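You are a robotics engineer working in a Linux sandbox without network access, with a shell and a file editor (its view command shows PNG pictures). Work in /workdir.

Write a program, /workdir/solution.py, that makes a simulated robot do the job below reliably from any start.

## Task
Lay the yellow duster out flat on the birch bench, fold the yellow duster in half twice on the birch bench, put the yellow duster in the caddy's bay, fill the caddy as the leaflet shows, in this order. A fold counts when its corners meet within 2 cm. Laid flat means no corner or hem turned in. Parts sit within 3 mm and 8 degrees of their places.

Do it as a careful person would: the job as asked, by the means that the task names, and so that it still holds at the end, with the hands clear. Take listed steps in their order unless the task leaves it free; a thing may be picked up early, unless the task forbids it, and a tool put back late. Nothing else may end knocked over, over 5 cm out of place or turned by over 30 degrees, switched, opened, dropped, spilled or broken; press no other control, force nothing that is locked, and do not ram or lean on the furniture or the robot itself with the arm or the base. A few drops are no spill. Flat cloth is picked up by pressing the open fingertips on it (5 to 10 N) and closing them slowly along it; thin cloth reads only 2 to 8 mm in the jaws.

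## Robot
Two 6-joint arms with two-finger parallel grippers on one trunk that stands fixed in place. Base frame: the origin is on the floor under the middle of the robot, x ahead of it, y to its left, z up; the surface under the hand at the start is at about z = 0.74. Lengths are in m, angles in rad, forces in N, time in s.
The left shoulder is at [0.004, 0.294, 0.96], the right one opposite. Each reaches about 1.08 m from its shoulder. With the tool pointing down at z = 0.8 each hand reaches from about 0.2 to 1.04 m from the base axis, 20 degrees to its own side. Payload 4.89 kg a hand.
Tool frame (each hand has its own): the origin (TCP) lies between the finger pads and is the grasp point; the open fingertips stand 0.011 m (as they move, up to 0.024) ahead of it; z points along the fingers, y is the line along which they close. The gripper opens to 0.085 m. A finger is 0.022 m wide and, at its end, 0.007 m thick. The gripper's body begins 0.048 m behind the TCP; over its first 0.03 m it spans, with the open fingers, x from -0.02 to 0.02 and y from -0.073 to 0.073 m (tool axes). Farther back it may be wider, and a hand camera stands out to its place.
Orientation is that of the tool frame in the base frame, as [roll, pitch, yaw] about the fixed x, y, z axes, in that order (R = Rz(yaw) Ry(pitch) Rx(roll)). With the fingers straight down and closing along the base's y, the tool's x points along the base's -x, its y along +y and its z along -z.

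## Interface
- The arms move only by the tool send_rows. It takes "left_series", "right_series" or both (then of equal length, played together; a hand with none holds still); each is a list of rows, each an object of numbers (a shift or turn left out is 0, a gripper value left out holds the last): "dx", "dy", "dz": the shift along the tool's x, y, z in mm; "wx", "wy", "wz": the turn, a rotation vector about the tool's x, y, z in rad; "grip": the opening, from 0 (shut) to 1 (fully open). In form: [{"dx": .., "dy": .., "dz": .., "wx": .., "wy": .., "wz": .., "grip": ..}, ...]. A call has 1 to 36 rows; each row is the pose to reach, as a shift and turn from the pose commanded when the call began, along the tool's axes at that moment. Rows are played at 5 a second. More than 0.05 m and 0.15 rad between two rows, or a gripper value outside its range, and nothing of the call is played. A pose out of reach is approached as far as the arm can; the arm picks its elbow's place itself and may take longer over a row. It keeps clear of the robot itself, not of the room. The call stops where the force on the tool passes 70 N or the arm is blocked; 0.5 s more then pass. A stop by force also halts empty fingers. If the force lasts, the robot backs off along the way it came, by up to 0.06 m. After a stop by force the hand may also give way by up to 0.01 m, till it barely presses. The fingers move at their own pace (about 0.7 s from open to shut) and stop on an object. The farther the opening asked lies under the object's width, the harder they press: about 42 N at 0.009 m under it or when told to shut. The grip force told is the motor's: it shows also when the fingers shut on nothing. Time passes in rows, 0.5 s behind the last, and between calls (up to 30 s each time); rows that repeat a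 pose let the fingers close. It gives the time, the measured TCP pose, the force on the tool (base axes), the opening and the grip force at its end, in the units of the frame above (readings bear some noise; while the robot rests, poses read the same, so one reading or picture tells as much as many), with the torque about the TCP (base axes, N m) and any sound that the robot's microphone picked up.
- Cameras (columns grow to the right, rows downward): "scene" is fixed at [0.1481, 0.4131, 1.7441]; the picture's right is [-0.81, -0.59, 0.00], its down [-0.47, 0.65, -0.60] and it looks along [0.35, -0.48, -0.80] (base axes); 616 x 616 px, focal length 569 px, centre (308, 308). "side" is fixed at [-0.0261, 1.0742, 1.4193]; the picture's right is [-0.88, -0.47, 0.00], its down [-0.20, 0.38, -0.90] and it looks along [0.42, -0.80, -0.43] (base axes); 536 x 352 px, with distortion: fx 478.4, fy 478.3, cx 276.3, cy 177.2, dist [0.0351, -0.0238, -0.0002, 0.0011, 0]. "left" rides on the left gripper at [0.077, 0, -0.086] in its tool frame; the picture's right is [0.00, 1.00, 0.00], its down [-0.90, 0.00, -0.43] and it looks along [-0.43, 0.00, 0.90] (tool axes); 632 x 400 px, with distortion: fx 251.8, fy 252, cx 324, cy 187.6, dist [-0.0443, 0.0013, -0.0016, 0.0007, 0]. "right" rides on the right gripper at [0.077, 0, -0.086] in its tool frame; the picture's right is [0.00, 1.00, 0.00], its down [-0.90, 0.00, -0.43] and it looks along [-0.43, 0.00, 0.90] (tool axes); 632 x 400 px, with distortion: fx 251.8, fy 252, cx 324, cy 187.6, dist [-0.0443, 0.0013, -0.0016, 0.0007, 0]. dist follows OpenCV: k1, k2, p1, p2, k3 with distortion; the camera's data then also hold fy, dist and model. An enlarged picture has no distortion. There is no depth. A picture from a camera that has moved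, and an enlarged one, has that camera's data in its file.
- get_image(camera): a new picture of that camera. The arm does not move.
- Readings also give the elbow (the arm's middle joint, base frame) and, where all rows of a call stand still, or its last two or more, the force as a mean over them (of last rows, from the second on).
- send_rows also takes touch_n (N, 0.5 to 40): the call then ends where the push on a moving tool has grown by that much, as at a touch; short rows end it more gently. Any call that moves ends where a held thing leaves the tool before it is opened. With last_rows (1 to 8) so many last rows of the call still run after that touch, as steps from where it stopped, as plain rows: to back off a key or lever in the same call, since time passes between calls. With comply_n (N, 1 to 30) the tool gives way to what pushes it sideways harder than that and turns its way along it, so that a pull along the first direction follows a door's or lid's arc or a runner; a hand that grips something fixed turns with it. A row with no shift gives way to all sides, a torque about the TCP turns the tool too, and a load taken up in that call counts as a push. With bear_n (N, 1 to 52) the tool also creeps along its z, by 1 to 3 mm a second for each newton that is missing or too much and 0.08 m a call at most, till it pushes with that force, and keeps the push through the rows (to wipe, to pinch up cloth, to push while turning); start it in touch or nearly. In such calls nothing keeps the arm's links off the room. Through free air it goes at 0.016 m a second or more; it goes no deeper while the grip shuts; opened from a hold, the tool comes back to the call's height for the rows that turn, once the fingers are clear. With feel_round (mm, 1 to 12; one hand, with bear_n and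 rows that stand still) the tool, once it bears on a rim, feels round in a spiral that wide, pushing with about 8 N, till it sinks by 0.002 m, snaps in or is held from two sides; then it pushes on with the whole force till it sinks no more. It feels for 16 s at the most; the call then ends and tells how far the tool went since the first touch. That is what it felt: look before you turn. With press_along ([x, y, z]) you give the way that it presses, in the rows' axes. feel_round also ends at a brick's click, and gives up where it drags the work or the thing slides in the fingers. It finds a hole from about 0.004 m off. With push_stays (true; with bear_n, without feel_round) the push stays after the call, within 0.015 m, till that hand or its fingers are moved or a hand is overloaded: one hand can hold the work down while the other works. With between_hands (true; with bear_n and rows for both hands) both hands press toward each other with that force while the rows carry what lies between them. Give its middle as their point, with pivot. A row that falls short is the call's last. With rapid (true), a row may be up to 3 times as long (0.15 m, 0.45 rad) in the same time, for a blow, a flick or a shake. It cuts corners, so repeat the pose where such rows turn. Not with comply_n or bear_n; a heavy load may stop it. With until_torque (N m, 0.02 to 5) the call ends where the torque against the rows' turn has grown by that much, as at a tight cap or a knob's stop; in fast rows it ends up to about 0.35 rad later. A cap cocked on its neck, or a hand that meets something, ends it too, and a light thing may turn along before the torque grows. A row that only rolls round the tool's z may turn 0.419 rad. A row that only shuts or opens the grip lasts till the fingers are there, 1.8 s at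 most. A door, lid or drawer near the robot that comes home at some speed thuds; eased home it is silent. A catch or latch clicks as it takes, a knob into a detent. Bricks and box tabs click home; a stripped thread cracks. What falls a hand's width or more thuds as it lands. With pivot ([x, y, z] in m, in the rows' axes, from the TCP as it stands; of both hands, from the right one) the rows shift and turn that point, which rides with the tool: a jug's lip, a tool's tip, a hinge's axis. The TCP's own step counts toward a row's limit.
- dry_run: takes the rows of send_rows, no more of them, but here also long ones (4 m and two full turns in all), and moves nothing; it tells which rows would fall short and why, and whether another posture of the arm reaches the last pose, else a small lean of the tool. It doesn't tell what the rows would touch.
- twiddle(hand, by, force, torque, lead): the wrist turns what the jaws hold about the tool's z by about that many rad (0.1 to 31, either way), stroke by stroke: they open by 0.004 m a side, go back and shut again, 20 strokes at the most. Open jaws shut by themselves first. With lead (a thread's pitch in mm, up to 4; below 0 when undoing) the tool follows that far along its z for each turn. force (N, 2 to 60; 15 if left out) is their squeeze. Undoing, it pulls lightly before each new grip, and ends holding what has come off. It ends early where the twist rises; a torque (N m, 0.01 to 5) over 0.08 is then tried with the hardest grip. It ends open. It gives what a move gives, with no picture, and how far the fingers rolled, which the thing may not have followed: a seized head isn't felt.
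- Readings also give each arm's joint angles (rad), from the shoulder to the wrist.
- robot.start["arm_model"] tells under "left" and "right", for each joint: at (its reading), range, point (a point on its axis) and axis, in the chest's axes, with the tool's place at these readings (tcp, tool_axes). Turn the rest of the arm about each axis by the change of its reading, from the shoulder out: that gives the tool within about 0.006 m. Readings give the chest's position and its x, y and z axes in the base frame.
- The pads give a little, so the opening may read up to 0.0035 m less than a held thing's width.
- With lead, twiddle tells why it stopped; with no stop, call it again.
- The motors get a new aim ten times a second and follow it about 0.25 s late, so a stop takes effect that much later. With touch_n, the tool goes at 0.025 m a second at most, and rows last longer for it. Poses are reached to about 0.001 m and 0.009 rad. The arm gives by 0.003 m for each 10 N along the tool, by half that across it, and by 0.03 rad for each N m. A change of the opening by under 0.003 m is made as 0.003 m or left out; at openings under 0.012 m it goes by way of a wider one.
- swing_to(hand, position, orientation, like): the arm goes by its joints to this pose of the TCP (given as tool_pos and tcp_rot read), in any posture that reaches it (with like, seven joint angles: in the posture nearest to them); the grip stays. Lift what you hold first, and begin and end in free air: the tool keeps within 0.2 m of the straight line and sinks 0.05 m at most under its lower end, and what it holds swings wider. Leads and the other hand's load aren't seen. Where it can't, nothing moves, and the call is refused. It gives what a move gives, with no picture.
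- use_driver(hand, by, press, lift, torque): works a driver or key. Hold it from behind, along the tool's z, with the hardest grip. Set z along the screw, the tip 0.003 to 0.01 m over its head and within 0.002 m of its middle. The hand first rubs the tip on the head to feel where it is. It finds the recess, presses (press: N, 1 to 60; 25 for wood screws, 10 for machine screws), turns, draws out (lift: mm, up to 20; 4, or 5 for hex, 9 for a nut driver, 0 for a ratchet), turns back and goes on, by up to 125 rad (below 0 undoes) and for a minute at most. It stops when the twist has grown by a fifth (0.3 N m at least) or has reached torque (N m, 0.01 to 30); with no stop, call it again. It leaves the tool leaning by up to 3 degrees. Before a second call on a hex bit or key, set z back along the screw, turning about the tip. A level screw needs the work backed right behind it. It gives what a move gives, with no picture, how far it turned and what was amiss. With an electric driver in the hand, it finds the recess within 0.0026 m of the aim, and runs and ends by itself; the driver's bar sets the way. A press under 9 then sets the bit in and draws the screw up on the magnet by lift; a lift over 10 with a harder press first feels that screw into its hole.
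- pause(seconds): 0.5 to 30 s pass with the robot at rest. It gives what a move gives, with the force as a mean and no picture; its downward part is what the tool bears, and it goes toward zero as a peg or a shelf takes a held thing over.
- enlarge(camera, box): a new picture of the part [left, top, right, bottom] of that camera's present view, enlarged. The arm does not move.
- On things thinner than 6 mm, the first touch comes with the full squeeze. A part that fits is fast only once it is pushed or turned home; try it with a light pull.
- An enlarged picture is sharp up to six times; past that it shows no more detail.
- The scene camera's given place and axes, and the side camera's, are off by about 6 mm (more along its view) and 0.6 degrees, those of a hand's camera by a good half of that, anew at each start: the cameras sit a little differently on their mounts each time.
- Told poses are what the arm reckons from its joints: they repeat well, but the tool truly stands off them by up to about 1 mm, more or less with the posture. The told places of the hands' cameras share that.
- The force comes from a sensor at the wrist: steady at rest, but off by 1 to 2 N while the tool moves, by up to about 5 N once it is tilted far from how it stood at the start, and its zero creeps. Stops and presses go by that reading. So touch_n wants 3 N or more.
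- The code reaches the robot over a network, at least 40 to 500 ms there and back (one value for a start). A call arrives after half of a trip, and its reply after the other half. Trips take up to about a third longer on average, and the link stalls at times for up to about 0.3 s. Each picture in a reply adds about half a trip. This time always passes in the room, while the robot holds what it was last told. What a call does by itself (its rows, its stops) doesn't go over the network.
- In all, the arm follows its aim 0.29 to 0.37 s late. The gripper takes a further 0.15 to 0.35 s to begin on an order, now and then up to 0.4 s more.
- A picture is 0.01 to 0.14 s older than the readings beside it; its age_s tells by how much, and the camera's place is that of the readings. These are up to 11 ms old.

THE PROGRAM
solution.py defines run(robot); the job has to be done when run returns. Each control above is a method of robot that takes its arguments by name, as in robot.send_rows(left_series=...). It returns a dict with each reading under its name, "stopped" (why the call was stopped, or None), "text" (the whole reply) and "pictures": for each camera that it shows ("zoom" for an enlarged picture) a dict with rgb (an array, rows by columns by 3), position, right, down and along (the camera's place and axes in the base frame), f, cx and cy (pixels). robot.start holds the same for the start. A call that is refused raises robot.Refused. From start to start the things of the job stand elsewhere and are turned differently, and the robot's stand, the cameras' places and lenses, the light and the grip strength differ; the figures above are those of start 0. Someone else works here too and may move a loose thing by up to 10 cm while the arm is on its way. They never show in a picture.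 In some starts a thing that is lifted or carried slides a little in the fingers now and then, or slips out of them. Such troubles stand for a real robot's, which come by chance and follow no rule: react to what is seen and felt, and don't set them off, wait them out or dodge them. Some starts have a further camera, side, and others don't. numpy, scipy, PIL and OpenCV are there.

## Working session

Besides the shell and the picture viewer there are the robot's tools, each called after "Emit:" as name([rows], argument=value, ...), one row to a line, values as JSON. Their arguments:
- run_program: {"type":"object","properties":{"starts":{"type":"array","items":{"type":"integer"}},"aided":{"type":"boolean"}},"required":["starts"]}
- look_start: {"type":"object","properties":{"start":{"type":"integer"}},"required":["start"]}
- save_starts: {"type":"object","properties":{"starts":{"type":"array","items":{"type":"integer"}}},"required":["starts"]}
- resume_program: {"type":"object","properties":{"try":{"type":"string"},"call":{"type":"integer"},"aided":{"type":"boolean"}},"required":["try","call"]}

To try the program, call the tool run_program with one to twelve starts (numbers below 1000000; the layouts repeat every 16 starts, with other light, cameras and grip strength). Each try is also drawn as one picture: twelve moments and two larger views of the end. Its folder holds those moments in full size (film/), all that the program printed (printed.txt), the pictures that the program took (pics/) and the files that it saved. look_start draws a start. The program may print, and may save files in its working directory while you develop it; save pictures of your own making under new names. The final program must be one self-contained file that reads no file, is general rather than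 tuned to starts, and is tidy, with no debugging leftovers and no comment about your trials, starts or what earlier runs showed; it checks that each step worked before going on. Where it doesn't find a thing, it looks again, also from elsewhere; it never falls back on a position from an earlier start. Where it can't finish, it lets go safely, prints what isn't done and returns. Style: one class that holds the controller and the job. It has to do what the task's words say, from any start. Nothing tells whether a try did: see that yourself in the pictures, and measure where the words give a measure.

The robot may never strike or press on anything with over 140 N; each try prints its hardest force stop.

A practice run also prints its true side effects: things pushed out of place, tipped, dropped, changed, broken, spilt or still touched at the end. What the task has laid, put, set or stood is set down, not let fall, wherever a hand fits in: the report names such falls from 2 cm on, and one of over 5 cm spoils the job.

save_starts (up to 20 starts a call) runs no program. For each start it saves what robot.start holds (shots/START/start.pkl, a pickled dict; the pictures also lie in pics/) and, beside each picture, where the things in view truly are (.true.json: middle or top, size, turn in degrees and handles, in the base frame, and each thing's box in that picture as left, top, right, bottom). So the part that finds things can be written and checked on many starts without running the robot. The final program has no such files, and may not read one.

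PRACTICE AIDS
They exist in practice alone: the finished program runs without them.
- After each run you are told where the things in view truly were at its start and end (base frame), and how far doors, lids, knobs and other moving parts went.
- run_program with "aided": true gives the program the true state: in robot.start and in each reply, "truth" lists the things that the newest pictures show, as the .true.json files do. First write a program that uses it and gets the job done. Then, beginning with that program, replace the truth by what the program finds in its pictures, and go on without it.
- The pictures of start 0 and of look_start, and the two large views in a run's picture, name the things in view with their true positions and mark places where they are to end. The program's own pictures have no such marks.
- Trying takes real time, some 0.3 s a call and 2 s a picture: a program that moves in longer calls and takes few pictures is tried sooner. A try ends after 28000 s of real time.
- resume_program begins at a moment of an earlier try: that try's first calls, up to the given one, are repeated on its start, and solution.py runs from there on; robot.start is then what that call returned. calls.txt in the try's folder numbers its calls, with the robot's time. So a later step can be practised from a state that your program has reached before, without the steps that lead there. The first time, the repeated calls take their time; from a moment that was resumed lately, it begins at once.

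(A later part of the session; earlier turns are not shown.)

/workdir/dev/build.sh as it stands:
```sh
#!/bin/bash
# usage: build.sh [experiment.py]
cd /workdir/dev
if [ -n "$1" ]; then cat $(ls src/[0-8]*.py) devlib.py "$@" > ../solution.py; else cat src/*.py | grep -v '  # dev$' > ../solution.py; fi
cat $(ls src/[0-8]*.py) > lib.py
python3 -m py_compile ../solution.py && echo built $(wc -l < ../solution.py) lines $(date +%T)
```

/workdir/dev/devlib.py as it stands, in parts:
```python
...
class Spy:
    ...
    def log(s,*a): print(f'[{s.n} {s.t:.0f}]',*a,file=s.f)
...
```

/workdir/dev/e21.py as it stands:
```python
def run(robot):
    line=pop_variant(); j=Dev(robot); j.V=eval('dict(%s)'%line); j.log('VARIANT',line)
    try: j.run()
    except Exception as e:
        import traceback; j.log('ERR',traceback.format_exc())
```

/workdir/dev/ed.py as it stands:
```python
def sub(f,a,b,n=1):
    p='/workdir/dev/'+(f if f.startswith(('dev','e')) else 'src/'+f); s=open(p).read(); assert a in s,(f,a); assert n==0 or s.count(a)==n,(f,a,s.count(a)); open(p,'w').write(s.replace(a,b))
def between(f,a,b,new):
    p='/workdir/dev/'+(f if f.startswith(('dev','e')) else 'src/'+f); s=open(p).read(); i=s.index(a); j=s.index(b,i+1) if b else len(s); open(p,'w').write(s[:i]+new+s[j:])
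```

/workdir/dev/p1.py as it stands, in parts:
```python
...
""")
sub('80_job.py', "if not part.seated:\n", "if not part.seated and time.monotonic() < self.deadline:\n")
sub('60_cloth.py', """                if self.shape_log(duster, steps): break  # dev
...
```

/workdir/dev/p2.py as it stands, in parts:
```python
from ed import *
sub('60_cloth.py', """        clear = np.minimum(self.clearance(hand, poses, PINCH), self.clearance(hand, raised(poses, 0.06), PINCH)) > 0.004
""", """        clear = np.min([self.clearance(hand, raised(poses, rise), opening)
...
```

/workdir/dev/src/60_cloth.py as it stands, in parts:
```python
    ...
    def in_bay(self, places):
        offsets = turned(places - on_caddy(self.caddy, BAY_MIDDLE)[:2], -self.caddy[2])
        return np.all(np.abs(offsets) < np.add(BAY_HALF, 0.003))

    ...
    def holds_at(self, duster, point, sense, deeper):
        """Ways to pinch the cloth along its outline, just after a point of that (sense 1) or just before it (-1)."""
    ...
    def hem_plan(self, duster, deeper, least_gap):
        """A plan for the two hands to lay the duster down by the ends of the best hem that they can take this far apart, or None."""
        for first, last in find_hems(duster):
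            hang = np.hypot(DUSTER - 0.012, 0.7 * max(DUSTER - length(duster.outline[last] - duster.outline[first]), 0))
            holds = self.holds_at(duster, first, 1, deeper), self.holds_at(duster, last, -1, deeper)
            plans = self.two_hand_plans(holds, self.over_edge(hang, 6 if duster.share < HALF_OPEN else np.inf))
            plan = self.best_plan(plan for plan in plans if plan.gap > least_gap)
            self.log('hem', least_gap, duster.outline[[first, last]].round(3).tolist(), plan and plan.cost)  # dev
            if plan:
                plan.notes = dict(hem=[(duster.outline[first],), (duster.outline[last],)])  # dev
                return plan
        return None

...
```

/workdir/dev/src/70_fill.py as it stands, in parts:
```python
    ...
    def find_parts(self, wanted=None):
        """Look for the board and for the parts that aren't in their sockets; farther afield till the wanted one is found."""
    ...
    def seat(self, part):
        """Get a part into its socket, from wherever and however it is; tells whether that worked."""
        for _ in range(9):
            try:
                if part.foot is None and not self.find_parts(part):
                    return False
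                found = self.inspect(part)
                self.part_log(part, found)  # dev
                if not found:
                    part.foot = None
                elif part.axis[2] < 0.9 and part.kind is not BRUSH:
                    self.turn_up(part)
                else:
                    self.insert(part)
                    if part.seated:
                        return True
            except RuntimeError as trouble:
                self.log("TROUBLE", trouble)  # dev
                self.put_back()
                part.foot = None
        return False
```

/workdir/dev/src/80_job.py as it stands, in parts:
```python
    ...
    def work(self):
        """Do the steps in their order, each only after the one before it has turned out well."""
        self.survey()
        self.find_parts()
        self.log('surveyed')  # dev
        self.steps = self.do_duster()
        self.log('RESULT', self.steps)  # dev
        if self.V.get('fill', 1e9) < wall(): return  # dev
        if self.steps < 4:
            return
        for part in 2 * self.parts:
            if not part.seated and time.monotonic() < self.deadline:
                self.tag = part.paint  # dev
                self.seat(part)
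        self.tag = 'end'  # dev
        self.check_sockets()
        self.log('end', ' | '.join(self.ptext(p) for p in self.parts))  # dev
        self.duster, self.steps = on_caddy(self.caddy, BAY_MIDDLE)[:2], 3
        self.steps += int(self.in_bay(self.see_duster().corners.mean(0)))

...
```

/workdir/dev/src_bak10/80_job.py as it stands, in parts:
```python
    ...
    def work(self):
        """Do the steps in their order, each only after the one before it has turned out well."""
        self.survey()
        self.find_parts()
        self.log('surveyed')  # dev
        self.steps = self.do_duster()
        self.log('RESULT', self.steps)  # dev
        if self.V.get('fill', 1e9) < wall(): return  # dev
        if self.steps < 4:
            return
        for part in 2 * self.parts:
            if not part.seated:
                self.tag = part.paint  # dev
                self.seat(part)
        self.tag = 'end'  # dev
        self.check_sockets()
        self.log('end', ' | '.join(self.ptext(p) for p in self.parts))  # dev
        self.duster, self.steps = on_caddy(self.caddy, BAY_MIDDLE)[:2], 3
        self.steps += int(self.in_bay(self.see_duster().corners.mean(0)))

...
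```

```bash
cd /workdir/dev; cat > p3.py <<'EOF'
from ed import *
sub('60_cloth.py', """            holds = self.holds_at(duster, first, 1, deeper), self.holds_at(duster, last, -1, deeper)
""", """            holds = self.holds_at(duster, first, 1, deeper), self.holds_at(duster, last, -1, deeper)
            if any(self.in_bay(place) for place, _, _ in holds[0] + holds[1]) and not self.in_bay(self.duster):
                continue
""")
EOF
timeout 20 python3 p3.py; ./build.sh e21.py; timeout 200 python3 -u t75.py | grep "157\|154\|152"; cat t61.py; cat mock.py | head -80
```

```text
built 2193 lines 09:46:10
152 | 0:0.26 1/142,c0.4,1s[[0.593, 0.183, 0.768], [0.429, 0.159, 0.77]]
154 | 0:0.28 1/85,c1.6,2s[[0.619, 0.199, 0.77], [0.525, 0.157, 0.77]]
157 | 0:0.31 3/131,c0.1,3s[[0.459, 0.288, 0.768], [0.609, 0.234, 0.768]]
from mock import *
import traceback
from multiprocessing import Pool
def F(mid,yaw,a,b,share=None,skew=0,gap=.003,tuck=None):
    d=fake(mid,yaw,a,b); d.share=share or a*b/DUSTER**2; s=length(d.corners-np.roll(d.corners,1,0)).reshape(2,2).T
    d.sides=s[np.argsort(s.sum(1))]; d.gap=gap; d.skew=skew
    if tuck is not None: n=len(d.outline)//4; d.curled[tuck*n:(tuck+1)*n]=1; d.thickness=.002+.006*d.curled
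    return d
class J(Dev):
    def see_duster(s):
        d=s.script.pop(0); d=d() if callable(d) else d; s.duster=d.corners.mean(0); s.face('left',at_height(d.corners.mean(0),BENCH),.4); return d
    def shape_log(s,d,steps): s.log('SHAPE',steps); return not s.script
    def look(s,*a): return None
    def sight_caddy(s,v): return True
    def note(s,**k): pass
    def corners_log(s,n): pass
def one(k):
    j=J(M(k)); L=[]; j.log=lambda *a:L.append(a); j.V=dict(peek=1,turn=.4*(k%2),high=.05*(k//2%2))
    try: j.true_room()
    except Exception as e: return (k,'no truth',e)
    j.move({h:j.parked(h) for h in HANDS}); o=j.corner+(0,1.31); mid=np.array([j.corner[0]+.162,j.lane(.3,.295)])
    here=lambda **k:(lambda:F(j.duster,0,.275,.275,**k))
    j.script=[F(mid+(.05,0),.5,.2,.26,.55,gap=.05),F(mid-(0,.015),0,.275,.245,tuck=2),F(mid-(0,.015),0,.275,.245,tuck=2),F(mid+(0,.015),0,.275,.245,tuck=0),F(mid+(.0,.12),0,.275,.255,gap=.03),F(mid+(.0,.0),0,.275,.255,gap=.03),here(),here(skew=.01),here(),
      F(np.array([j.corner[0]+.118,j.lane(.2,.295)]),0.03,.137,.275),F(o+(.115,.034-.1375-.008),0,.137,.259),F(o+(.115,.012-.1375-.002),0,.137,.271),
      F(o+(.105,.024-.1375-.004),0.13,.137,.267),F(o+(.105,-.175),0,.137,.14),F(o+(.105,.026-.069-.003),0,.137,.131),F(on_caddy(j.caddy,BAY_MIDDLE)[:2],j.caddy[2],.137,.14)]
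    t=time.time()
    try:
        r=j.do_duster(); j.stand_clear()
        f=lambda a:(('%s%s'%(a[-1],np.round(np.array(a[1])*1000)) if len(a)==3 else 'E%.2f,c%.1f'%(a[7][0]-j.corner[0],a[2]) if a[-1]=='E' else a[-1]) if a[0]=='plan' else str(a[1]) if a[0]=='SHAPE' else 't%d'%min(a[2],1) if a[0]=='tug' else str(a))
        return '%d %d lane %.2f '%(k,r,mid[1]-j.corner[1])+' '.join(f(a) for a in L if a[0] in('SHAPE','plan','TROUBLE','tug'))+' t%.0f cpu %.0f'%(j.robot.t,time.time()-t)
    except Exception: return k,traceback.format_exc()[-900:]
if __name__=='__main__':
    for r in Pool(2).imap(one,list(map(int,sys.argv[1:]))): print(r)
from t12 import *
class M(R):
    def __init__(s,k):
        super().__init__(k); s.state=dict(s.start); s.t=0; s.cmd={h:(np.array(s.start[h+'_tool_pos']),Rotation.from_euler('xyz',s.start[h+'_tcp_rot'])) for h in HANDS}
    def send_rows(s,**k):
        for h in HANDS:
            rows=k.get(h+'_series')
            if not rows: continue
            p,r=s.cmd[h]; lp,lr=p,r
            for row in rows:
                q=p+r.apply([row['dx'],row['dy'],row['dz']])/1000; w=r*Rotation.from_rotvec([row['wx'],row['wy'],row['wz']])
                assert length(q-lp)<=.05 and (lr.inv()*w).magnitude()<=.15,('row too long',length(q-lp),(lr.inv()*w).magnitude())
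                lp,lr=q,w
                if 'grip' in row: s.state[h+'_grip_width']=max(row['grip']*OPEN,.003)
            s.cmd[h]=lp,lr; s.state[h+'_tool_pos']=lp; s.state[h+'_tcp_rot']=lr.as_euler('xyz'); n=len(rows)
        s.t+=n*.2+.7
        return {**s.state,'stopped':None,'text':'time_s','time_s':s.t}
```

```bash
cd /workdir/dev; timeout 100 python3 -u t61.py 0 5 9 13 | cut -c1-330; timeout 60 python3 - <<'EOF'
import glob,re,collections,numpy as np
R=collections.defaultdict(list); N=collections.Counter()
for d in sorted(glob.glob('/workdir/runs/0*_start*')):
    n=d.split('/')[-1][:3]; N[n]+=1
    try: t=open(d+'/log.txt').read()
    except: continue
    w=[(float(a),float(b)) for a,b in re.findall(r'\[\d+ (\d+)\] WALL (\d+)',t)]
    if len(w)>1: R[n].append((w[1][1]-w[0][1])/(w[1][0]-w[0][0]))
for n in sorted(R): print(n,N[n],np.round(np.percentile(R[n],[0,50,100]),1))
EOF
```

```text
Duster: 0 of 4 steps done; it covers 55.0% of its area, with sides of [[0.2, 0.2], [0.26, 0.26]] m.
Duster: 0 of 4 steps done; it covers 55.0% of its area, with sides of [[0.2, 0.2], [0.26, 0.26]] m.
Duster: 0 of 4 steps done; it covers 89.1% of its area, with sides of [[0.245, 0.245], [0.275, 0.275]] m.
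Duster: 0 of 4 steps done; it covers 89.1% of its area, with sides of [[0.245, 0.245], [0.275, 0.275]] m.
Duster: 0 of 4 steps done; it covers 89.1% of its area, with sides of [[0.245, 0.245], [0.275, 0.275]] m.
Duster: 0 of 4 steps done; it covers 89.1% of its area, with sides of [[0.245, 0.245], [0.275, 0.275]] m.
Duster: 0 of 4 steps done; it covers 89.1% of its area, with sides of [[0.245, 0.245], [0.275, 0.275]] m.
Duster: 0 of 4 steps done; it covers 92.7% of its area, with sides of [[0.255, 0.255], [0.275, 0.275]] m.
Duster: 0 of 4 steps done; it covers 89.1% of its area, with sides of [[0.245, 0.245], [0.275, 0.275]] m.
Duster: 0 of 4 steps done; it covers 92.7% of its area, with sides of [[0.255, 0.255], [0.275, 0.275]] m.
Duster: 0 of 4 steps done; it covers 92.7% of its area, with sides of [[0.255, 0.255], [0.275, 0.275]] m.
Duster: 0 of 4 steps done; it covers 92.7% of its area, with sides of [[0.255, 0.255], [0.275, 0.275]] m.
Duster: 1 of 4 steps done; it covers 100.0% of its area, with sides of [[0.275, 0.275], [0.275, 0.275]] m.
Duster: 1 of 4 steps done; it covers 100.0% of its area, with sides of [[0.275, 0.275], [0.275, 0.275]] m.
Duster: 1 of 4 steps done; it covers 100.0% of its area, with sides of [[0.275, 0.275], [0.275, 0.275]] m.
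Duster: 2 of 4 steps done; it covers 49.8% of its area, with sides of [[0.137, 0.137], [0.275, 0.275]] m.
Duster: 2 of 4 steps done; it covers 46.9% of its area, with sides of [[0.137, 0.137], [0.259, 0.259]] m.
Duster: 2 of 4 steps done; it covers 49.1% of its area, with sides of [[0.137, 0.137], [0.271, 0.271]] m.
Duster: 2 of 4 steps done; it covers 48.4% of its area, with sides of [[0.137, 0.137], [0.267, 0.267]] m.
Duster: 3 of 4 steps done; it covers 25.4% of its area, with sides of [[0.137, 0.137], [0.14, 0.14]] m.
Duster: 3 of 4 steps done; it covers 23.7% of its area, with sides of [[0.131, 0.131], [0.137, 0.137]] m.
Duster: 4 of 4 steps done; it covers 25.4% of its area, with sides of [[0.137, 0.137], [0.14, 0.14]] m.
Duster: 1 of 4 steps done; it covers 100.0% of its area, with sides of [[0.275, 0.275], [0.275, 0.275]] m.
Duster: 0 of 4 steps done; it covers 55.0% of its area, with sides of [[0.2, 0.2], [0.26, 0.26]] m.
Duster: 1 of 4 steps done; it covers 100.0% of its area, with sides of [[0.275, 0.275], [0.275, 0.275]] m.
Duster: 1 of 4 steps done; it covers 100.0% of its area, with sides of [[0.275, 0.275], [0.275, 0.275]] m.
Duster: 0 of 4 steps done; it covers 89.1% of its area, with sides of [[0.245, 0.245], [0.275, 0.275]] m.
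Duster: 0 of 4 steps done; it covers 89.1% of its area, with sides of [[0.245, 0.245], [0.275, 0.275]] m.
Duster: 2 of 4 steps done; it covers 49.8% of its area, with sides of [[0.137, 0.137], [0.275, 0.275]] m.
Duster: 2 of 4 steps done; it covers 46.9% of its area, with sides of [[0.137, 0.137], [0.259, 0.259]] m.
Duster: 2 of 4 steps done; it covers 49.1% of its area, with sides of [[0.137, 0.137], [0.271, 0.271]] m.
Duster: 2 of 4 steps done; it covers 48.4% of its area, with sides of [[0.137, 0.137], [0.267, 0.267]] m.
Duster: 3 of 4 steps done; it covers 25.4% of its area, with sides of [[0.137, 0.137], [0.14, 0.14]] m.
Duster: 3 of 4 steps done; it covers 23.7% of its area, with sides of [[0.131, 0.131], [0.137, 0.137]] m.
Duster: 4 of 4 steps done; it covers 25.4% of its area, with sides of [[0.137, 0.137], [0.14, 0.14]] m.
0 4 lane 0.98 0 X 0 d0[ -10. -246.] E0.29,c0.5 0 d0[ -10. -246.] E0.29,c0.5 0 D[-24.  87.] 0 E0.29,c0.6 0 E0.29,c0.5 1 t1 t1 1 t1 1 F 2 s167.0 2 s-10.0 2 s12.0 2 G 3 s135.0 3 B 4 t432 cpu 6
5 4 lane 0.91 0 X 0 D[ -2. -60.] 0 E0.29,c0.4 0 D[-13. 109.] 0 E0.29,c0.6 0 E0.29,c0.4 1 t1 t1 1 t1 1 F 2 s282.0 2 s-10.0 2 s12.0 2 G 3 s135.0 3 B 4 t434 cpu 5
Duster: 0 of 4 steps done; it covers 55.0% of its area, with sides of [[0.2, 0.2], [0.26, 0.26]] m.
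Duster: 0 of 4 steps done; it covers 89.1% of its area, with sides of [[0.245, 0.245], [0.275, 0.275]] m.
Duster: 0 of 4 steps done; it covers 92.7% of its area, with sides of [[0.255, 0.255], [0.275, 0.275]] m.
Duster: 0 of 4 steps done; it covers 89.1% of its area, with sides of [[0.245, 0.245], [0.275, 0.275]] m.
Duster: 0 of 4 steps done; it covers 92.7% of its area, with sides of [[0.255, 0.255], [0.275, 0.275]] m.
Duster: 1 of 4 steps done; it covers 100.0% of its area, with sides of [[0.275, 0.275], [0.275, 0.275]] m.
Duster: 1 of 4 steps done; it covers 100.0% of its area, with sides of [[0.275, 0.275], [0.275, 0.275]] m.
Duster: 1 of 4 steps done; it covers 100.0% of its area, with sides of [[0.275, 0.275], [0.275, 0.275]] m.
Duster: 2 of 4 steps done; it covers 49.8% of its area, with sides of [[0.137, 0.137], [0.275, 0.275]] m.
Duster: 2 of 4 steps done; it covers 46.9% of its area, with sides of [[0.137, 0.137], [0.259, 0.259]] m.
Duster: 2 of 4 steps done; it covers 49.1% of its area, with sides of [[0.137, 0.137], [0.271, 0.271]] m.
Duster: 2 of 4 steps done; it covers 48.4% of its area, with sides of [[0.137, 0.137], [0.267, 0.267]] m.
Duster: 3 of 4 steps done; it covers 25.4% of its area, with sides of [[0.137, 0.137], [0.14, 0.14]] m.
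Duster: 3 of 4 steps done; it covers 23.7% of its area, with sides of [[0.131, 0.131], [0.137, 0.137]] m.
Duster: 4 of 4 steps done; it covers 25.4% of its area, with sides of [[0.137, 0.137], [0.14, 0.14]] m.
9 4 lane 0.88 0 X 0 D[ -2. -60.] 0 E0.29,c0.4 0 D[  4. 110.] 0 E0.29,c0.5 0 E0.29,c0.4 1 t1 t1 1 t1 1 F 2 s327.0 2 s-10.0 2 s12.0 2 G 3 s135.0 3 B 4 t442 cpu 4
Duster: 0 of 4 steps done; it covers 89.1% of its area, with sides of [[0.245, 0.245], [0.275, 0.275]] m.
Duster: 0 of 4 steps done; it covers 89.1% of its area, with sides of [[0.245, 0.245], [0.275, 0.275]] m.
Duster: 0 of 4 steps done; it covers 92.7% of its area, with sides of [[0.255, 0.255], [0.275, 0.275]] m.
Duster: 0 of 4 steps done; it covers 92.7% of its area, with sides of [[0.255, 0.255], [0.275, 0.275]] m.
Duster: 1 of 4 steps done; it covers 100.0% of its area, with sides of [[0.275, 0.275], [0.275, 0.275]] m.
Duster: 1 of 4 steps done; it covers 100.0% of its area, with sides of [[0.275, 0.275], [0.275, 0.275]] m.
Duster: 1 of 4 steps done; it covers 100.0% of its area, with sides of [[0.275, 0.275], [0.275, 0.275]] m.
Duster: 2 of 4 steps done; it covers 49.8% of its area, with sides of [[0.137, 0.137], [0.275, 0.275]] m.
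Duster: 2 of 4 steps done; it covers 46.9% of its area, with sides of [[0.137, 0.137], [0.259, 0.259]] m.
Duster: 2 of 4 steps done; it covers 49.1% of its area, with sides of [[0.137, 0.137], [0.271, 0.271]] m.
Duster: 2 of 4 steps done; it covers 48.4% of its area, with sides of [[0.137, 0.137], [0.267, 0.267]] m.
Duster: 3 of 4 steps done; it covers 25.4% of its area, with sides of [[0.137, 0.137], [0.14, 0.14]] m.
Duster: 3 of 4 steps done; it covers 23.7% of its area, with sides of [[0.131, 0.131], [0.137, 0.137]] m.
Duster: 4 of 4 steps done; it covers 25.4% of its area, with sides of [[0.137, 0.137], [0.14, 0.14]] m.
13 4 lane 1.00 0 X 0 d0[ -10. -246.] E0.26,c1.0 0 d0[ -10. -246.] E0.26,c1.0 0 D[-24.  87.] 0 E0.26,c1.2 0 E0.26,c1.0 1 t1 t0 1 t1 1 F 2 s132.0 2 s-10.0 2 s12.0 2 G 3 s135.0 3 B 4 t424 cpu 16
054 12 [4.8 5.6 6.7]
055 12 [4.5 5.3 6.4]
```

```bash
cd /workdir/dev; sed -n 1,235p src/70_fill.py
```

```text
    # ------------------------------------------------------------ finding the parts

    def floor(self, places, reach=0.008):
        """These places, each at the height of what a part would rest on there."""
        tops = [(self.caddy, self.caddy[2], np.add(CADDY_HALF, reach), CADDY_TOP),
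                (on_caddy(self.caddy, BAY_MIDDLE), self.caddy[2], np.subtract(BAY_HALF, 0.012), BAY_FLOOR + 0.008)]
        if self.board is not None:
            tops.insert(0, (self.board, self.board[2], np.add(BOARD_HALF, reach), BOARD_TOP))
        heights = BENCH
        for middle, yaw, half, top in tops:
            heights = np.where(np.all(np.abs(turned(places[..., :2] - middle[:2], -yaw)) < half, -1), top, heights)
        return at_height(places, heights)

    def spot_parts(self, views, parts, low, high):
        """Give those of the parts their poses that the views show in a rectangle of the bench; returns the rest."""
        cells = self.floor(plan_grid(np.maximum(low, self.corner), high, 0.003).reshape(-1, 2))
        hulls = [hull.points for hull in self.blocks.values()]
        hulls += [box_round(part.foot + UP * part.kind.height / 2, (part.kind.radius, part.kind.radius, part.kind.height / 2))
                  for part in self.parts if part.seated]
        for view, points in itertools.product(views, hulls):
            hide(view, points)
        for hull in self.blocks.values():
            cells = cells[hull_gap(cells, hull.equations) > 0.012]
        offers, rest = [], list(parts)
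        for kind in (BOTTLE, JAR, BRUSH):
            alike = [part for part in parts if part.kind is kind]
            for foot, axis, fits, edges in search_parts(views, cells, kind, [part.paint for part in alike]) if alike else []:
                offers += [(fit ** 2 * edges, part, foot, axis) for fit, part in zip(fits, alike) if fit * min(edges / 0.33, 1) > 0.5]
        for fit, part, foot, axis in sorted(offers, key=lambda offer: -offer[0]):
            spine = foot + np.linspace(0.2, 0.8, 7)[:, None] * part.kind.height * axis
            if part in rest and all(cylinder_gap(spine, other.foot, other.axis, other.kind.height, other.kind.radius).min() > 0.003
                                    for other in parts if other not in rest):
                part.foot, part.axis = foot, axis
                part.fit = fit  # dev
                rest.remove(part)
        return rest

    def find_parts(self, wanted=None):
        """Look for the board and for the parts that aren't in their sockets; farther afield till the wanted one is found."""
        missing = [part for part in self.parts if not part.seated]
        for number, offset in enumerate(((0.2, 0.3), (0.2, 0.62), (0.42, 0.25), (0.2, 0.9))):
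            near = self.corner + offset
            slants = turned(np.array([(0.25, -0.3), (-0.2, -0.3), (0.05, 0.15)]), -0.8 * number) + (0.1 * number, 0)
            views = self.look_round("right", at_height(near, BENCH + 0.02), (0.23, 0.27, 0), 0.52, slants)
            if number == 0:
                grid = at_height(plan_grid(near - 0.25, near + 0.3, 0.003), BOARD_TOP)
                board, fit = find_rectangle(views, grid, "board", BOARD_HALF)
                self.board = board if fit > 0.4 else self.board
                for part in missing:
                    part.foot = None
            missing = self.spot_parts(views, missing, near - 0.26, near + 0.28)
            self.parts_log(number)  # dev
            if wanted not in missing:
                return True
        return False

    def inspect(self, part):
        """Measure a part's pose from close by; tells whether it is still where it was seen."""
        kind, middle = part.kind, part.foot + part.axis * part.kind.height / 2
        views = self.look_round("right", middle, (0.06, 0.06, 0.01), 0.28, ((0.3, -0.3), (-0.3, -0.3)))
        if self.spot_parts(views, [part], middle[:2] - 0.02, middle[:2] + 0.02):
            return False
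        seen = part.foot + part.axis * kind.height / 2
        if length(seen[:2] - middle[:2]) > 0.014:
            return False
        resting = self.floor(seen, 0) + UP * kind.radius
        if part.axis[2] == 1 and kind is not BRUSH:
            top = part.foot + UP * kind.height
            view, = self.look_round("right", top, (0.04, 0.04, 0), 0.19, [(0, 0)])
            if colour_fits([view], kind, [part.paint], part.foot[None], UP[None])[0, 0] < 0.4:
                return False
            top = sharpen_pose([view], kind, part.foot, UP)[0] + UP * kind.height
            part.foot = centre_of_rings(view, top, kind.rings[-1][1]) - UP * kind.height
        elif abs(part.axis[2]) < 0.15 and length(seen - resting) < 0.004:
            part.axis = at_height(unit(part.axis[:2]), 0)
            part.foot = resting - part.axis * kind.height / 2
        return True

    # ------------------------------------------------------------ handling the parts

    def crowding(self, poses, opening, but=None):
        """For poses that the right hand comes down to, a cost that grows as it gets near things; infinite if it touches."""
        gaps = np.min([self.gaps("right", raised(poses, rise), opening, but) for rise in (0, 0.015, 0.035)], 0)
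        scales = 0.003 + 0.15 * self.balls("right", poses[0], opening)[1]
        return np.where(gaps.min(1) > 0, np.exp(-np.maximum(gaps, 0) / scales).sum(1), np.inf)

    def grasps(self, part, leans=(0.0,)):
        """The poses and openings at which the hand can take a part, the best first.

        What stands is taken along its axis; what lies is taken with the hand leaning toward its top by one of the leans.
        """
        kind, choices = part.kind, []
        if part.axis[2] > 0.9:
            for yaw, higher, lean in itertools.product(np.arange(24) * np.pi / 12, (0, 0.006), (0, -0.2, 0.2, -0.4, 0.4)):
                tip = part.foot + (kind.grip + higher * (kind is not BRUSH)) * part.axis
                choices.append((tip_pose(tip, yaw, lean_along(-part.axis) + lean * way(yaw), 2 * kind.radius),
                                100 * higher + 10 * abs(lean)))
        else:
            toward, pitch = unit(part.axis[:2]), np.arcsin(part.axis[2])
            for lean, shift, turn, depth in itertools.product(leans, (-0.003, -0.009, 0.003), (0, np.pi), (0.012, 0.004)):
                lean, spot = lean - pitch, part.foot + (kind.grip + shift) * part.axis
                lowest = self.floor(spot, -0.01)[2] + 0.002 + 0.011 * abs(np.sin(lean))
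                tip = spot - min(depth, (spot[2] - lowest) / np.cos(lean)) * at_height(np.sin(lean) * toward, np.cos(lean))
                choices.append((tip_pose(tip, heading(toward) + turn, -lean * toward, 2 * kind.radius),
                                3 * abs(lean + pitch - leans[0]) + 50 * abs(shift + 0.003) - 100 * depth))
        poses, costs = map(np.array, zip(*choices))
        poses = self.unwound("right", poses)
        costs = costs + 0.1 * np.abs(poses[:, 3] - self.pan("right", poses))
        costs += sum(8 * (length((poses - pose) * (10, 10, 10, 1, 1, 1)) < 0.35) for pose in part.tried)
        spares = (0.016, 0.009)
        costs = np.array([costs + self.crowding(poses, 2 * kind.radius + spare, part) + 0.02 / spare for spare in spares])
        order = zip(*np.unravel_index(np.argsort(costs, axis=None), costs.shape))
        return [(poses[k], 2 * kind.radius + spares[n]) for n, k in order if costs[n, k] < np.inf]

    @staticmethod
    def load_of(part, pose):
        """How a part sits in a hand that shuts on it at this pose."""
        axes = axes_of(pose)
        return SimpleNamespace(part=part, foot=(part.foot - pose[:3]) @ axes * (1, 0, 1), axis=unit(part.axis @ axes * (1, 0, 1)),
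                               taken=pose, back=part.axis if part.axis[2] > 0.9 else UP)

    def placings(self, load, feet, yaws, upright=True):
        """The poses that have a load's foot at each of these places, with each of these yaws, upright or lying."""
        lean = np.arctan2(-load.axis[0], -load.axis[2])
        lean = lean if upright else lean - np.sign(lean) * np.pi / 2
        poses = np.array([pose_of(foot, yaw, lean * way(yaw)) for foot in feet for yaw in yaws])
        poses[:, :3] -= axes_of(poses) @ load.foot
        return self.unwound("right", poses)

    def free_placing(self, load, upright):
        """The pose that stands a load on a free spot of the bench, or lays it there ready to be stood up; or None."""
        part, kind = load.part, load.part.kind
        spots = at_height(plan_grid(self.corner + 0.08, self.corner + (0.5, 1.0), 0.03).reshape(-1, 2), BENCH + 0.005)
        spots = spots[self.room_gap(spots, part) > (0.04 if upright else kind.height + 0.02)]
        spots = spots[np.argsort(length(spots - load.taken[:3]))[:60]] + UP * (kind.radius * (not upright) - 0.005)
        poses = self.placings(load, spots, np.arange(12) * np.pi / 6, upright)
        costs = (self.crowding(poses, 2 * kind.radius + 0.016, part) + 10 * length(poses[:, :2] - load.taken[:2])
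                 + 0.5 * np.abs(poses[:, 3] - load.taken[3]))
        tops = axes_of(poses) @ load.axis
        tips = poses[:, :3] + axes_of(poses) @ load.foot + (kind.grip - 0.003) * tops
        nexts = [tip_pose(tip, heading(top) * (not upright), -0.85 * top[:2], 2 * kind.radius) for tip, top in zip(tips, tops)]
        costs += self.crowding(self.unwound("right", nexts), 2 * kind.radius + 0.016, part) - 2 * tops[:, 0]
        return poses[np.argmin(costs)] if costs.min() < np.inf else None

    def holds_load(self):
        return self.load is not None and self.width("right") > 0.004

    def lower(self, pose, speed):
        """Bring the right hand gently to a pose; tells whether it touched something."""
        self.aim["right"] = self.measured("right")
        return bool(self.move({"right": pose}, speed, touch_n=5))

    def take(self, part, pose, opening):
        """Come down on a part, grip it and lift it off."""
        load, kind = self.load_of(part, pose), part.kind
        rise = (kind.height - kind.grip if part.axis[2] > 0.9 else 2 * kind.radius + kind.height * part.axis[2]) + 0.012
        part.tried.append(pose)
        self.travel({"right": raised(pose, rise, load.back)}, opening)
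        if not self.lower(pose, 0.025) and length(self.measured("right")[:3] - pose[:3]) < 0.003:
            self.set_grip(["right"], [0, 0])
            self.st("right", "gripped")  # dev
            if abs(self.width("right") - 2 * kind.radius + 0.001) < 0.004:
                self.load, part.foot = self.load_of(part, self.measured("right")), None
                return self.move({"right": raised(pose, 0.04 if kind is BRUSH else 0.012, load.back)}, 0.06)
        self.st("right", "missed")  # dev
        self.release(opening, rise, load.back)
        raise RuntimeError("the hand missed a part")

    def release(self, opening, rise, back=UP):
        self.set_grip(["right"], [opening] * 2)
        self.load = None
        self.move({"right": raised(self.aim["right"], rise, back)}, 0.1)

    def set_down(self, pose, back=UP, rise=0.015):
        """Carry the load to a pose, lower it till it touches and let it go."""
        load, kind = self.load, self.load.part.kind
        self.travel({"right": raised(pose, rise, back)})
        self.lower(raised(pose, -0.006, back), 0.012)
        self.st("right", "set down")  # dev
        pose = self.measured("right")
        axis = axes_of(pose) @ load.axis
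        load.part.foot, load.part.axis = pose[:3] + axes_of(pose) @ load.foot, UP if axis[2] > 0.98 else axis
        self.release(2 * kind.radius + 0.012, kind.height - kind.grip + 0.02, back)

    def turn_up(self, part):
        """Stand a lying part on the bench; where the hand can't lean far enough for that, lay it somewhere better."""
        for leans, upright in (((0.85, 0.7, 1.0, 1.1, 0.6), True), ((0.0, 0.3, -0.3, 0.55, -0.55), False)):
            for pose, opening in self.grasps(part, leans)[:12:2]:
                goal = self.free_placing(self.load_of(part, pose), upright)
                if goal is not None:
                    self.log("turn up", upright, pose, goal)  # dev
                    self.take(part, pose, opening)
                    return self.set_down(goal)
        raise RuntimeError("a part lies where the hand can't take it")

    def socket_pose(self, load):
        """The best pose that has a load in its socket, or None."""
        part, turns = load.part, np.arange(24) * np.pi / 12
        poses = self.placings(load, [on_caddy(self.caddy, part.socket, SOCKET_FLOOR)], self.caddy[2] + turns)
        held, self.load = self.load, None
        costs = (self.crowding(poses, 2 * part.kind.radius + 0.012, part) + np.abs(np.sin(turns))
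                 + 0.3 * np.abs(poses[:, 3] - self.pan("right", poses)))
        self.load = held
        return poses[np.argmin(costs)] if costs.min() < np.inf else None

    def insert(self, part):
        """Take a part and put it in its socket."""
        leans = (0.85, 0.7, 1.0, 0.6)
        grasp = next((grasp for grasp in self.grasps(part, leans) if self.socket_pose(self.load_of(part, grasp[0])) is not None), None)
        if grasp is None:
            raise RuntimeError("there is no room for the hand at a part or its socket")
        self.take(part, *grasp)
        depth = CADDY_TOP - SOCKET_FLOOR
        for rise in (0.02, 0.02, 0.07, 0.02, 0.12, 0.02):
            goal = self.socket_pose(self.load)
            self.travel({"right": raised(goal, depth + rise)})
            sighting = self.sight_caddy(self.look("right", on_caddy(self.caddy, DOT_PLACES * 1.1 + (0, 0.01))))
            self.log("hover", rise, sighting and sighting[1], self.caddy)  # dev
            if sighting and rise < 0.05 and length((self.socket_pose(self.load) - goal)[:3]) < 0.008:
                break
        else:
            raise RuntimeError("the socket isn't to be seen")
        goal = self.socket_pose(self.load)
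        self.aim["right"] = self.measured("right")
        self.move({"right": raised(goal, depth + 0.006)}, 0.05)
        self.st("right", "over")  # dev
        self.lower(raised(goal, -0.005), 0.012)
        self.st("right", "in %s" % ((self.measured("right") - goal)[:3] * 1000))  # dev
        for sunk, options in ((0.002, {}), (depth - 0.008, {"feel_round": 4}), (0.002, {})):
            if self.measured("right")[2] > goal[2] + sunk and self.holds_load():
                self.set_grip(["right"], [0] * 14, bear_n=11, press_along=(-UP @ axes_of(goal)).tolist(), **options)
                self.st("right", "felt %s %s" % (options, (self.measured("right") - goal)[:3] * 1000))  # dev
        if self.measured("right")[2] > goal[2] + depth / 2 or not self.holds_load():
            self.move({"right": raised(goal, depth + 0.02)}, 0.05)
```

```bash
cd /workdir/dev; cat > p4.py <<'EOF'
from ed import *
sub('80_job.py', "if not part.seated and time.monotonic() < self.deadline:\n", "if not part.seated:\n")
sub('70_fill.py', "                if part.foot is None and not self.find_parts(part):\n", "                if time.monotonic() > self.deadline or (part.foot is None and not self.find_parts(part)):\n")
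sub('70_fill.py', """                self.log("TROUBLE", trouble)  # dev
""", """                print(f"Looking again for the {part.name}: {trouble}.")
""")
EOF
timeout 20 python3 p4.py; grep -H "SHAPE" /workdir/runs/05[0-5]_*/log.txt | awk '{ for(i=1;i<=NF;i++) if($i=="quarter") q=$(i+1); for(i=1;i<=NF;i++) if($i=="area") a=$(i+1); if (q<60 && a<0.31) print }' | sed 's#/workdir/runs/##; s#/log.txt##; s/\[[0-9]* [0-9]*\] SHAPE//' | cut -c1-170; sed -n '/def shape_log/,/def [a-z]/p' devlib.py
```

```text
050_start125: it9 stage 3 area 0.252 sides [136 135 140 137] gap 5 skew 0 h90 18 TRUE open 0.25 half 12 quarter 12 top 22 cz 11 bay 0
050_start125: it10 stage 3 area 0.232 sides [128 123 139 139] gap 6 skew 2 h90 11 TRUE open 0.24 half 12 quarter 13 top 22 cz 11 bay 0
050_start125: it11 stage 0 area 0.202 sides [105 113 140 140] gap 7 skew -3 h90 11 TRUE open 0.23 half 11 quarter 13 top 23 cz 10 bay 0
050_start127: it8 stage 3 area 0.254 sides [137 135 139 139] gap 7 skew 2 h90 15 TRUE open 0.26 half 10 quarter 13 top 20 cz 5 bay 0
050_start127: it9 stage 3 area 0.238 sides [133 123 139 139] gap 7 skew 7 h90 10 TRUE open 0.25 half 10 quarter 14 top 15 cz 5 bay 0
050_start127: it10 stage 4 area 0.255 sides [137 133 136 143] gap 6 skew 0 h90 17 TRUE open 0.26 half 10 quarter 14 top 30 cz 13 bay 1
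050_start130: it8 stage 3 area 0.256 sides [138 138 137 140] gap 5 skew -2 h90 10 TRUE open 0.25 half 5 quarter 7 top 11 cz 7 bay 0
050_start130: it9 stage 3 area 0.242 sides [131 131 137 139] gap 4 skew 1 h90 7 TRUE open 0.25 half 5 quarter 6 top 10 cz 6 bay 0
050_start130: it10 stage 3 area 0.234 sides [127 124 136 142] gap 4 skew 5 h90 8 TRUE open 0.25 half 7 quarter 9 top 13 cz 7 bay 0
050_start130: it11 stage 3 area 0.225 sides [123 119 136 142] gap 5 skew 6 h90 9 TRUE open 0.24 half 8 quarter 11 top 14 cz 7 bay 0
050_start130: it12 stage 0 area 0.191 sides [104  99 137 144] gap 6 skew 5 h90 9 TRUE open 0.22 half 8 quarter 12 top 15 cz 7 bay 0
053_start136: it8 stage 0 area 0.246 sides [115 154 137 142] gap 10 skew 12 h90 26 TRUE open 0.24 half 29 quarter 30 top 30 cz 22 bay 0
053_start137: it8 stage 0 area 0.264 sides [147 135 138 144] gap 14 skew -7 h90 17 TRUE open 0.27 half 16 quarter 20 top 24 cz 6 bay 0
053_start140: it9 stage 0 area 0.241 sides [116 145 138 141] gap 11 skew 4 h90 22 TRUE open 0.24 half 12 quarter 23 top 28 cz 19 bay 0
053_start145: it7 stage 0 area 0.260 sides [134 145 141 143] gap 22 skew -1 h90 17 TRUE open 0.26 half 7 quarter 12 top 24 cz 2 bay 0
053_start146: it11 stage 3 area 0.261 sides [137 141 138 142] gap 6 skew -4 h90 12 TRUE open 0.27 half 9 quarter 12 top 17 cz 10 bay 0
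053_start146: it12 stage 3 area 0.250 sides [134 133 136 142] gap 6 skew 2 h90 8 TRUE open 0.26 half 10 quarter 12 top 12 cz 11 bay 0
053_start146: it13 stage 4 area 0.265 sides [143 135 144 140] gap 4 skew 4 h90 14 TRUE open 0.26 half 9 quarter 13 top 27 cz 13 bay 1
054_start148: it10 stage 3 area 0.254 sides [138 137 139 136] gap 7 skew -1 h90 17 TRUE open 0.27 half 11 quarter 23 top 23 cz 23 bay 0
054_start148: it11 stage 3 area 0.243 sides [130 134 138 138] gap 7 skew -6 h90 11 TRUE open 0.26 half 12 quarter 24 top 24 cz 24 bay 0
054_start148: it12 stage 0 area 0.202 sides [119  99 140 138] gap 8 skew 6 h90 11 TRUE open 0.23 half 17 quarter 19 top 19 cz 19 bay 0
054_start150: it12 stage 3 area 0.255 sides [137 137 141 136] gap 4 skew 1 h90 11 TRUE open 0.26 half 5 quarter 9 top 15 cz 9 bay 0
054_start150: it13 stage 3 area 0.239 sides [130 131 137 137] gap 5 skew -2 h90 8 TRUE open 0.26 half 6 quarter 9 top 10 cz 9 bay 0
054_start150: it14 stage 4 area 0.266 sides [134 146 143 140] gap 8 skew -2 h90 11 TRUE open 0.27 half 13 quarter 19 top 21 cz 19 bay 1
054_start151: it15 stage 3 area 0.255 sides [136 136 139 139] gap 5 skew -1 h90 13 TRUE open 0.27 half 4 quarter 10 top 15 cz 8 bay 0
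054_start151: it16 stage 3 area 0.232 sides [126 128 138 136] gap 6 skew -2 h90 8 TRUE open 0.25 half 4 quarter 10 top 11 cz 8 bay 0
054_start151: it17 stage 0 area 0.163 sides [ 83  89 138 146] gap 7 skew 3 h90 24 TRUE open 0.17 half 5 quarter 13 top 32 cz 17 bay 1
054_start152: it11 stage 3 area 0.257 sides [138 136 141 138] gap 3 skew -3 h90 15 TRUE open 0.26 half 8 quarter 11 top 18 cz 9 bay 0
054_start152: it12 stage 3 area 0.223 sides [125 120 136 137] gap 4 skew 6 h90 7 TRUE open 0.24 half 8 quarter 11 top 9 cz 9 bay 0
054_start152: it13 stage 0 area 0.218 sides [113 116 142 135] gap 3 skew 4 h90 38 TRUE open 0.22 half 4 quarter 9 top 49 cz 16 bay 1
054_start152: it25 stage 3 area 0.264 sides [140 138 139 144] gap 5 skew -5 h90 15 TRUE open 0.27 half 8 quarter 23 top 16 cz 14 bay 0
054_start152: it26 stage 3 area 0.227 sides [122 124 138 138] gap 6 skew -4 h90 9 TRUE open 0.24 half 8 quarter 23 top 14 cz 14 bay 0
054_start152: it27 stage 0 area 0.228 sides [110 128 143 138] gap 4 skew -7 h90 34 TRUE open 0.23 half 8 quarter 16 top 49 cz 20 bay 1
054_start154: it7 stage 3 area 0.258 sides [137 137 141 138] gap 4 skew -1 h90 14 TRUE open 0.27 half 9 quarter 16 top 14 cz 10 bay 0
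054_start154: it8 stage 3 area 0.225 sides [124 123 137 137] gap 5 skew 4 h90 6 TRUE open 0.24 half 8 quarter 14 top 11 cz 10 bay 0
054_start154: it9 stage 4 area 0.242 sides [126 129 139 138] gap 2 skew -5 h90 19 TRUE open 0.25 half 8 quarter 11 top 36 cz 17 bay 1
054_start155: it10 stage 3 area 0.257 sides [140 136 139 138] gap 3 skew 4 h90 13 TRUE open 0.26 half 7 quarter 11 top 17 cz 10 bay 0
054_start155: it11 stage 3 area 0.240 sides [127 131 139 137] gap 4 skew -3 h90 8 TRUE open 0.26 half 7 quarter 10 top 11 cz 10 bay 0
054_start155: it12 stage 4 area 0.265 sides [145 135 140 141] gap 6 skew -4 h90 14 TRUE open 0.26 half 17 quarter 21 top 24 cz 21 bay 1
054_start156: it11 stage 3 area 0.257 sides [137 135 144 140] gap 10 skew -2 h90 23 TRUE open 0.27 half 11 quarter 16 top 26 cz 16 bay 0
054_start156: it12 stage 3 area 0.255 sides [137 137 133 147] gap 12 skew 3 h90 18 TRUE open 0.27 half 20 quarter 21 top 24 cz 13 bay 0
054_start156: it13 stage 3 area 0.234 sides [119 141 136 137] gap 12 skew -5 h90 18 TRUE open 0.25 half 24 quarter 26 top 22 cz 15 bay 0
054_start156: it14 stage 0 area 0.200 sides [122  99 137 138] gap 11 skew -0 h90 18 TRUE open 0.23 half 26 quarter 27 top 22 cz 16 bay 0
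054_start157: it7 stage 3 area 0.257 sides [138 138 140 137] gap 5 skew 4 h90 14 TRUE open 0.27 half 8 quarter 15 top 21 cz 4 bay 0
054_start157: it8 stage 0 area 0.269 sides [134 147 146 140] gap 13 skew 2 h90 13 TRUE open 0.27 half 18 quarter 23 top 16 cz 5 bay 0
054_start159: it15 stage 3 area 0.257 sides [137 139 137 141] gap 4 skew -3 h90 14 TRUE open 0.26 half 7 quarter 12 top 18 cz 3 bay 0
054_start159: it16 stage 3 area 0.249 sides [134 136 137 139] gap 4 skew 1 h90 7 TRUE open 0.27 half 7 quarter 11 top 12 cz 5 bay 0
054_start159: it17 stage 4 area 0.263 sides [136 143 139 143] gap 4 skew -1 h90 12 TRUE open 0.26 half 8 quarter 14 top 21 cz 13 bay 1
054_start161: it18 stage 3 area 0.269 sides [139 140 141 149] gap 9 skew -3 h90 15 TRUE open 0.28 half 9 quarter 29 top 19 cz 11 bay 0
054_start161: it19 stage 3 area 0.234 sides [118 136 139 140] gap 8 skew -10 h90 8 TRUE open 0.26 half 9 quarter 29 top 12 cz 12 bay 0
054_start161: it20 stage 4 area 0.253 sides [124 141 139 143] gap 7 skew -6 h90 19 TRUE open 0.26 half 11 quarter 22 top 33 cz 17 bay 1
054_start162: it10 stage 3 area 0.258 sides [140 136 140 138] gap 3 skew 0 h90 14 TRUE open 0.25 half 7 quarter 10 top 20 cz 9 bay 0
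054_start162: it11 stage 3 area 0.246 sides [133 133 140 136] gap 4 skew -4 h90 8 TRUE open 0.27 half 7 quarter 10 top 10 cz 10 bay 0
054_start162: it12 stage 4 area 0.263 sides [138 139 141 142] gap 4 skew -0 h90 12 TRUE open 0.26 half 12 quarter 14 top 23 cz 15 bay 1
055_start148: it5 stage 3 area 0.257 sides [138 138 141 137] gap 2 skew -1 h90 14 TRUE open 0.27 half 6 quarter 10 top 15 cz 5 bay 0
055_start148: it6 stage 3 area 0.250 sides [135 137 138 138] gap 3 skew -3 h90 7 TRUE open 0.27 half 5 quarter 9 top 10 cz 5 bay 0
055_start148: it7 stage 4 area 0.262 sides [137 139 142 139] gap 3 skew -3 h90 13 TRUE open 0.26 half 12 quarter 16 top 24 cz 12 bay 1
055_start150: it8 stage 3 area 0.259 sides [139 138 140 139] gap 5 skew -1 h90 17 TRUE open 0.26 half 4 quarter 14 top 18 cz 3 bay 0
055_start150: it9 stage 3 area 0.255 sides [136 139 140 138] gap 5 skew -4 h90 11 TRUE open 0.26 half 5 quarter 14 top 14 cz 4 bay 0
055_start150: it10 stage 0 area 0.235 sides [112 154 150 127] gap 25 skew 17 h90 26 TRUE open 0.24 half 8 quarter 30 top 51 cz 10 bay 1
055_start151: it7 stage 3 area 0.253 sides [138 135 139 135] gap 6 skew -3 h90 17 TRUE open 0.27 half 22 quarter 35 top 19 cz 12 bay 0
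055_start151: it8 stage 3 area 0.249 sides [136 135 137 137] gap 7 skew -4 h90 14 TRUE open 0.26 half 22 quarter 35 top 18 cz 13 bay 0
055_start151: it9 stage 4 area 0.258 sides [131 143 147 135] gap 11 skew 7 h90 23 TRUE open 0.26 half 16 quarter 19 top 39 cz 16 bay 1
055_start159: it7 stage 0 area 0.253 sides [128 146 139 136] gap 9 skew 3 h90 18 TRUE open 0.26 half 17 quarter 25 top 23 cz 12 bay 0
055_start162: it7 stage 3 area 0.256 sides [138 137 137 139] gap 3 skew -1 h90 10 TRUE open 0.26 half 9 quarter 10 top 13 cz 6 bay 0
055_start162: it8 stage 3 area 0.255 sides [139 137 136 140] gap 3 skew -1 h90 9 TRUE open 0.27 half 8 quarter 10 top 11 cz 7 bay 0
055_start163: it8 stage 3 area 0.262 sides [141 139 142 139] gap 3 skew -1 h90 13 TRUE open 0.27 half 6 quarter 14 top 16 cz 13 bay 0
055_start163: it9 stage 3 area 0.253 sides [136 134 139 141] gap 4 skew -5 h90 7 TRUE open 0.27 half 6 quarter 13 top 13 cz 13 bay 0
    def shape_log(s,d,steps):
        d.__dict__.update(DEBUG); T=s.true_stage(); s.peeking=s.V.get('peek',0) and steps>=2
        pickle.dump((s.tag,steps,s.robot.thing('duster'),d),open('shape_%s.pkl'%s.tag,'wb'))
        s.log('WALL',round(time.monotonic()-T0),round(time.time()-T1),round(time.process_time()),round(wall()*60)); s.log('SHAPE',s.tag,'stage',steps,'area %.3f'%d.share,'sides',(d.sides.ravel()*1000).round().astype(int),'gap %.0f skew %.0f'%(d.gap*1000,d.skew*1000),'h90 %.0f'%(1000*np.percentile(d.heights,90)),
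              'TRUE',T and 'open %.2f half %.0f quarter %.0f top %.0f cz %.0f bay %d'%(T.open,T.half*1000,T.quarter*1000,(T.top-BENCH)*1000,(T.cz-BENCH)*1000,T.bay))
        if steps>=2: s.corners_log(s.tag); s.log('   seen',((d.corners-s.corner-(0,BENCH_SIZE[1]))*1000).round().tolist())
        return wall()>s.V.get('limit',1e9)+(18 if steps>=2 else 8 if steps==1 or d.share>.85 else 0)
def shot_dev(robot,k):
```

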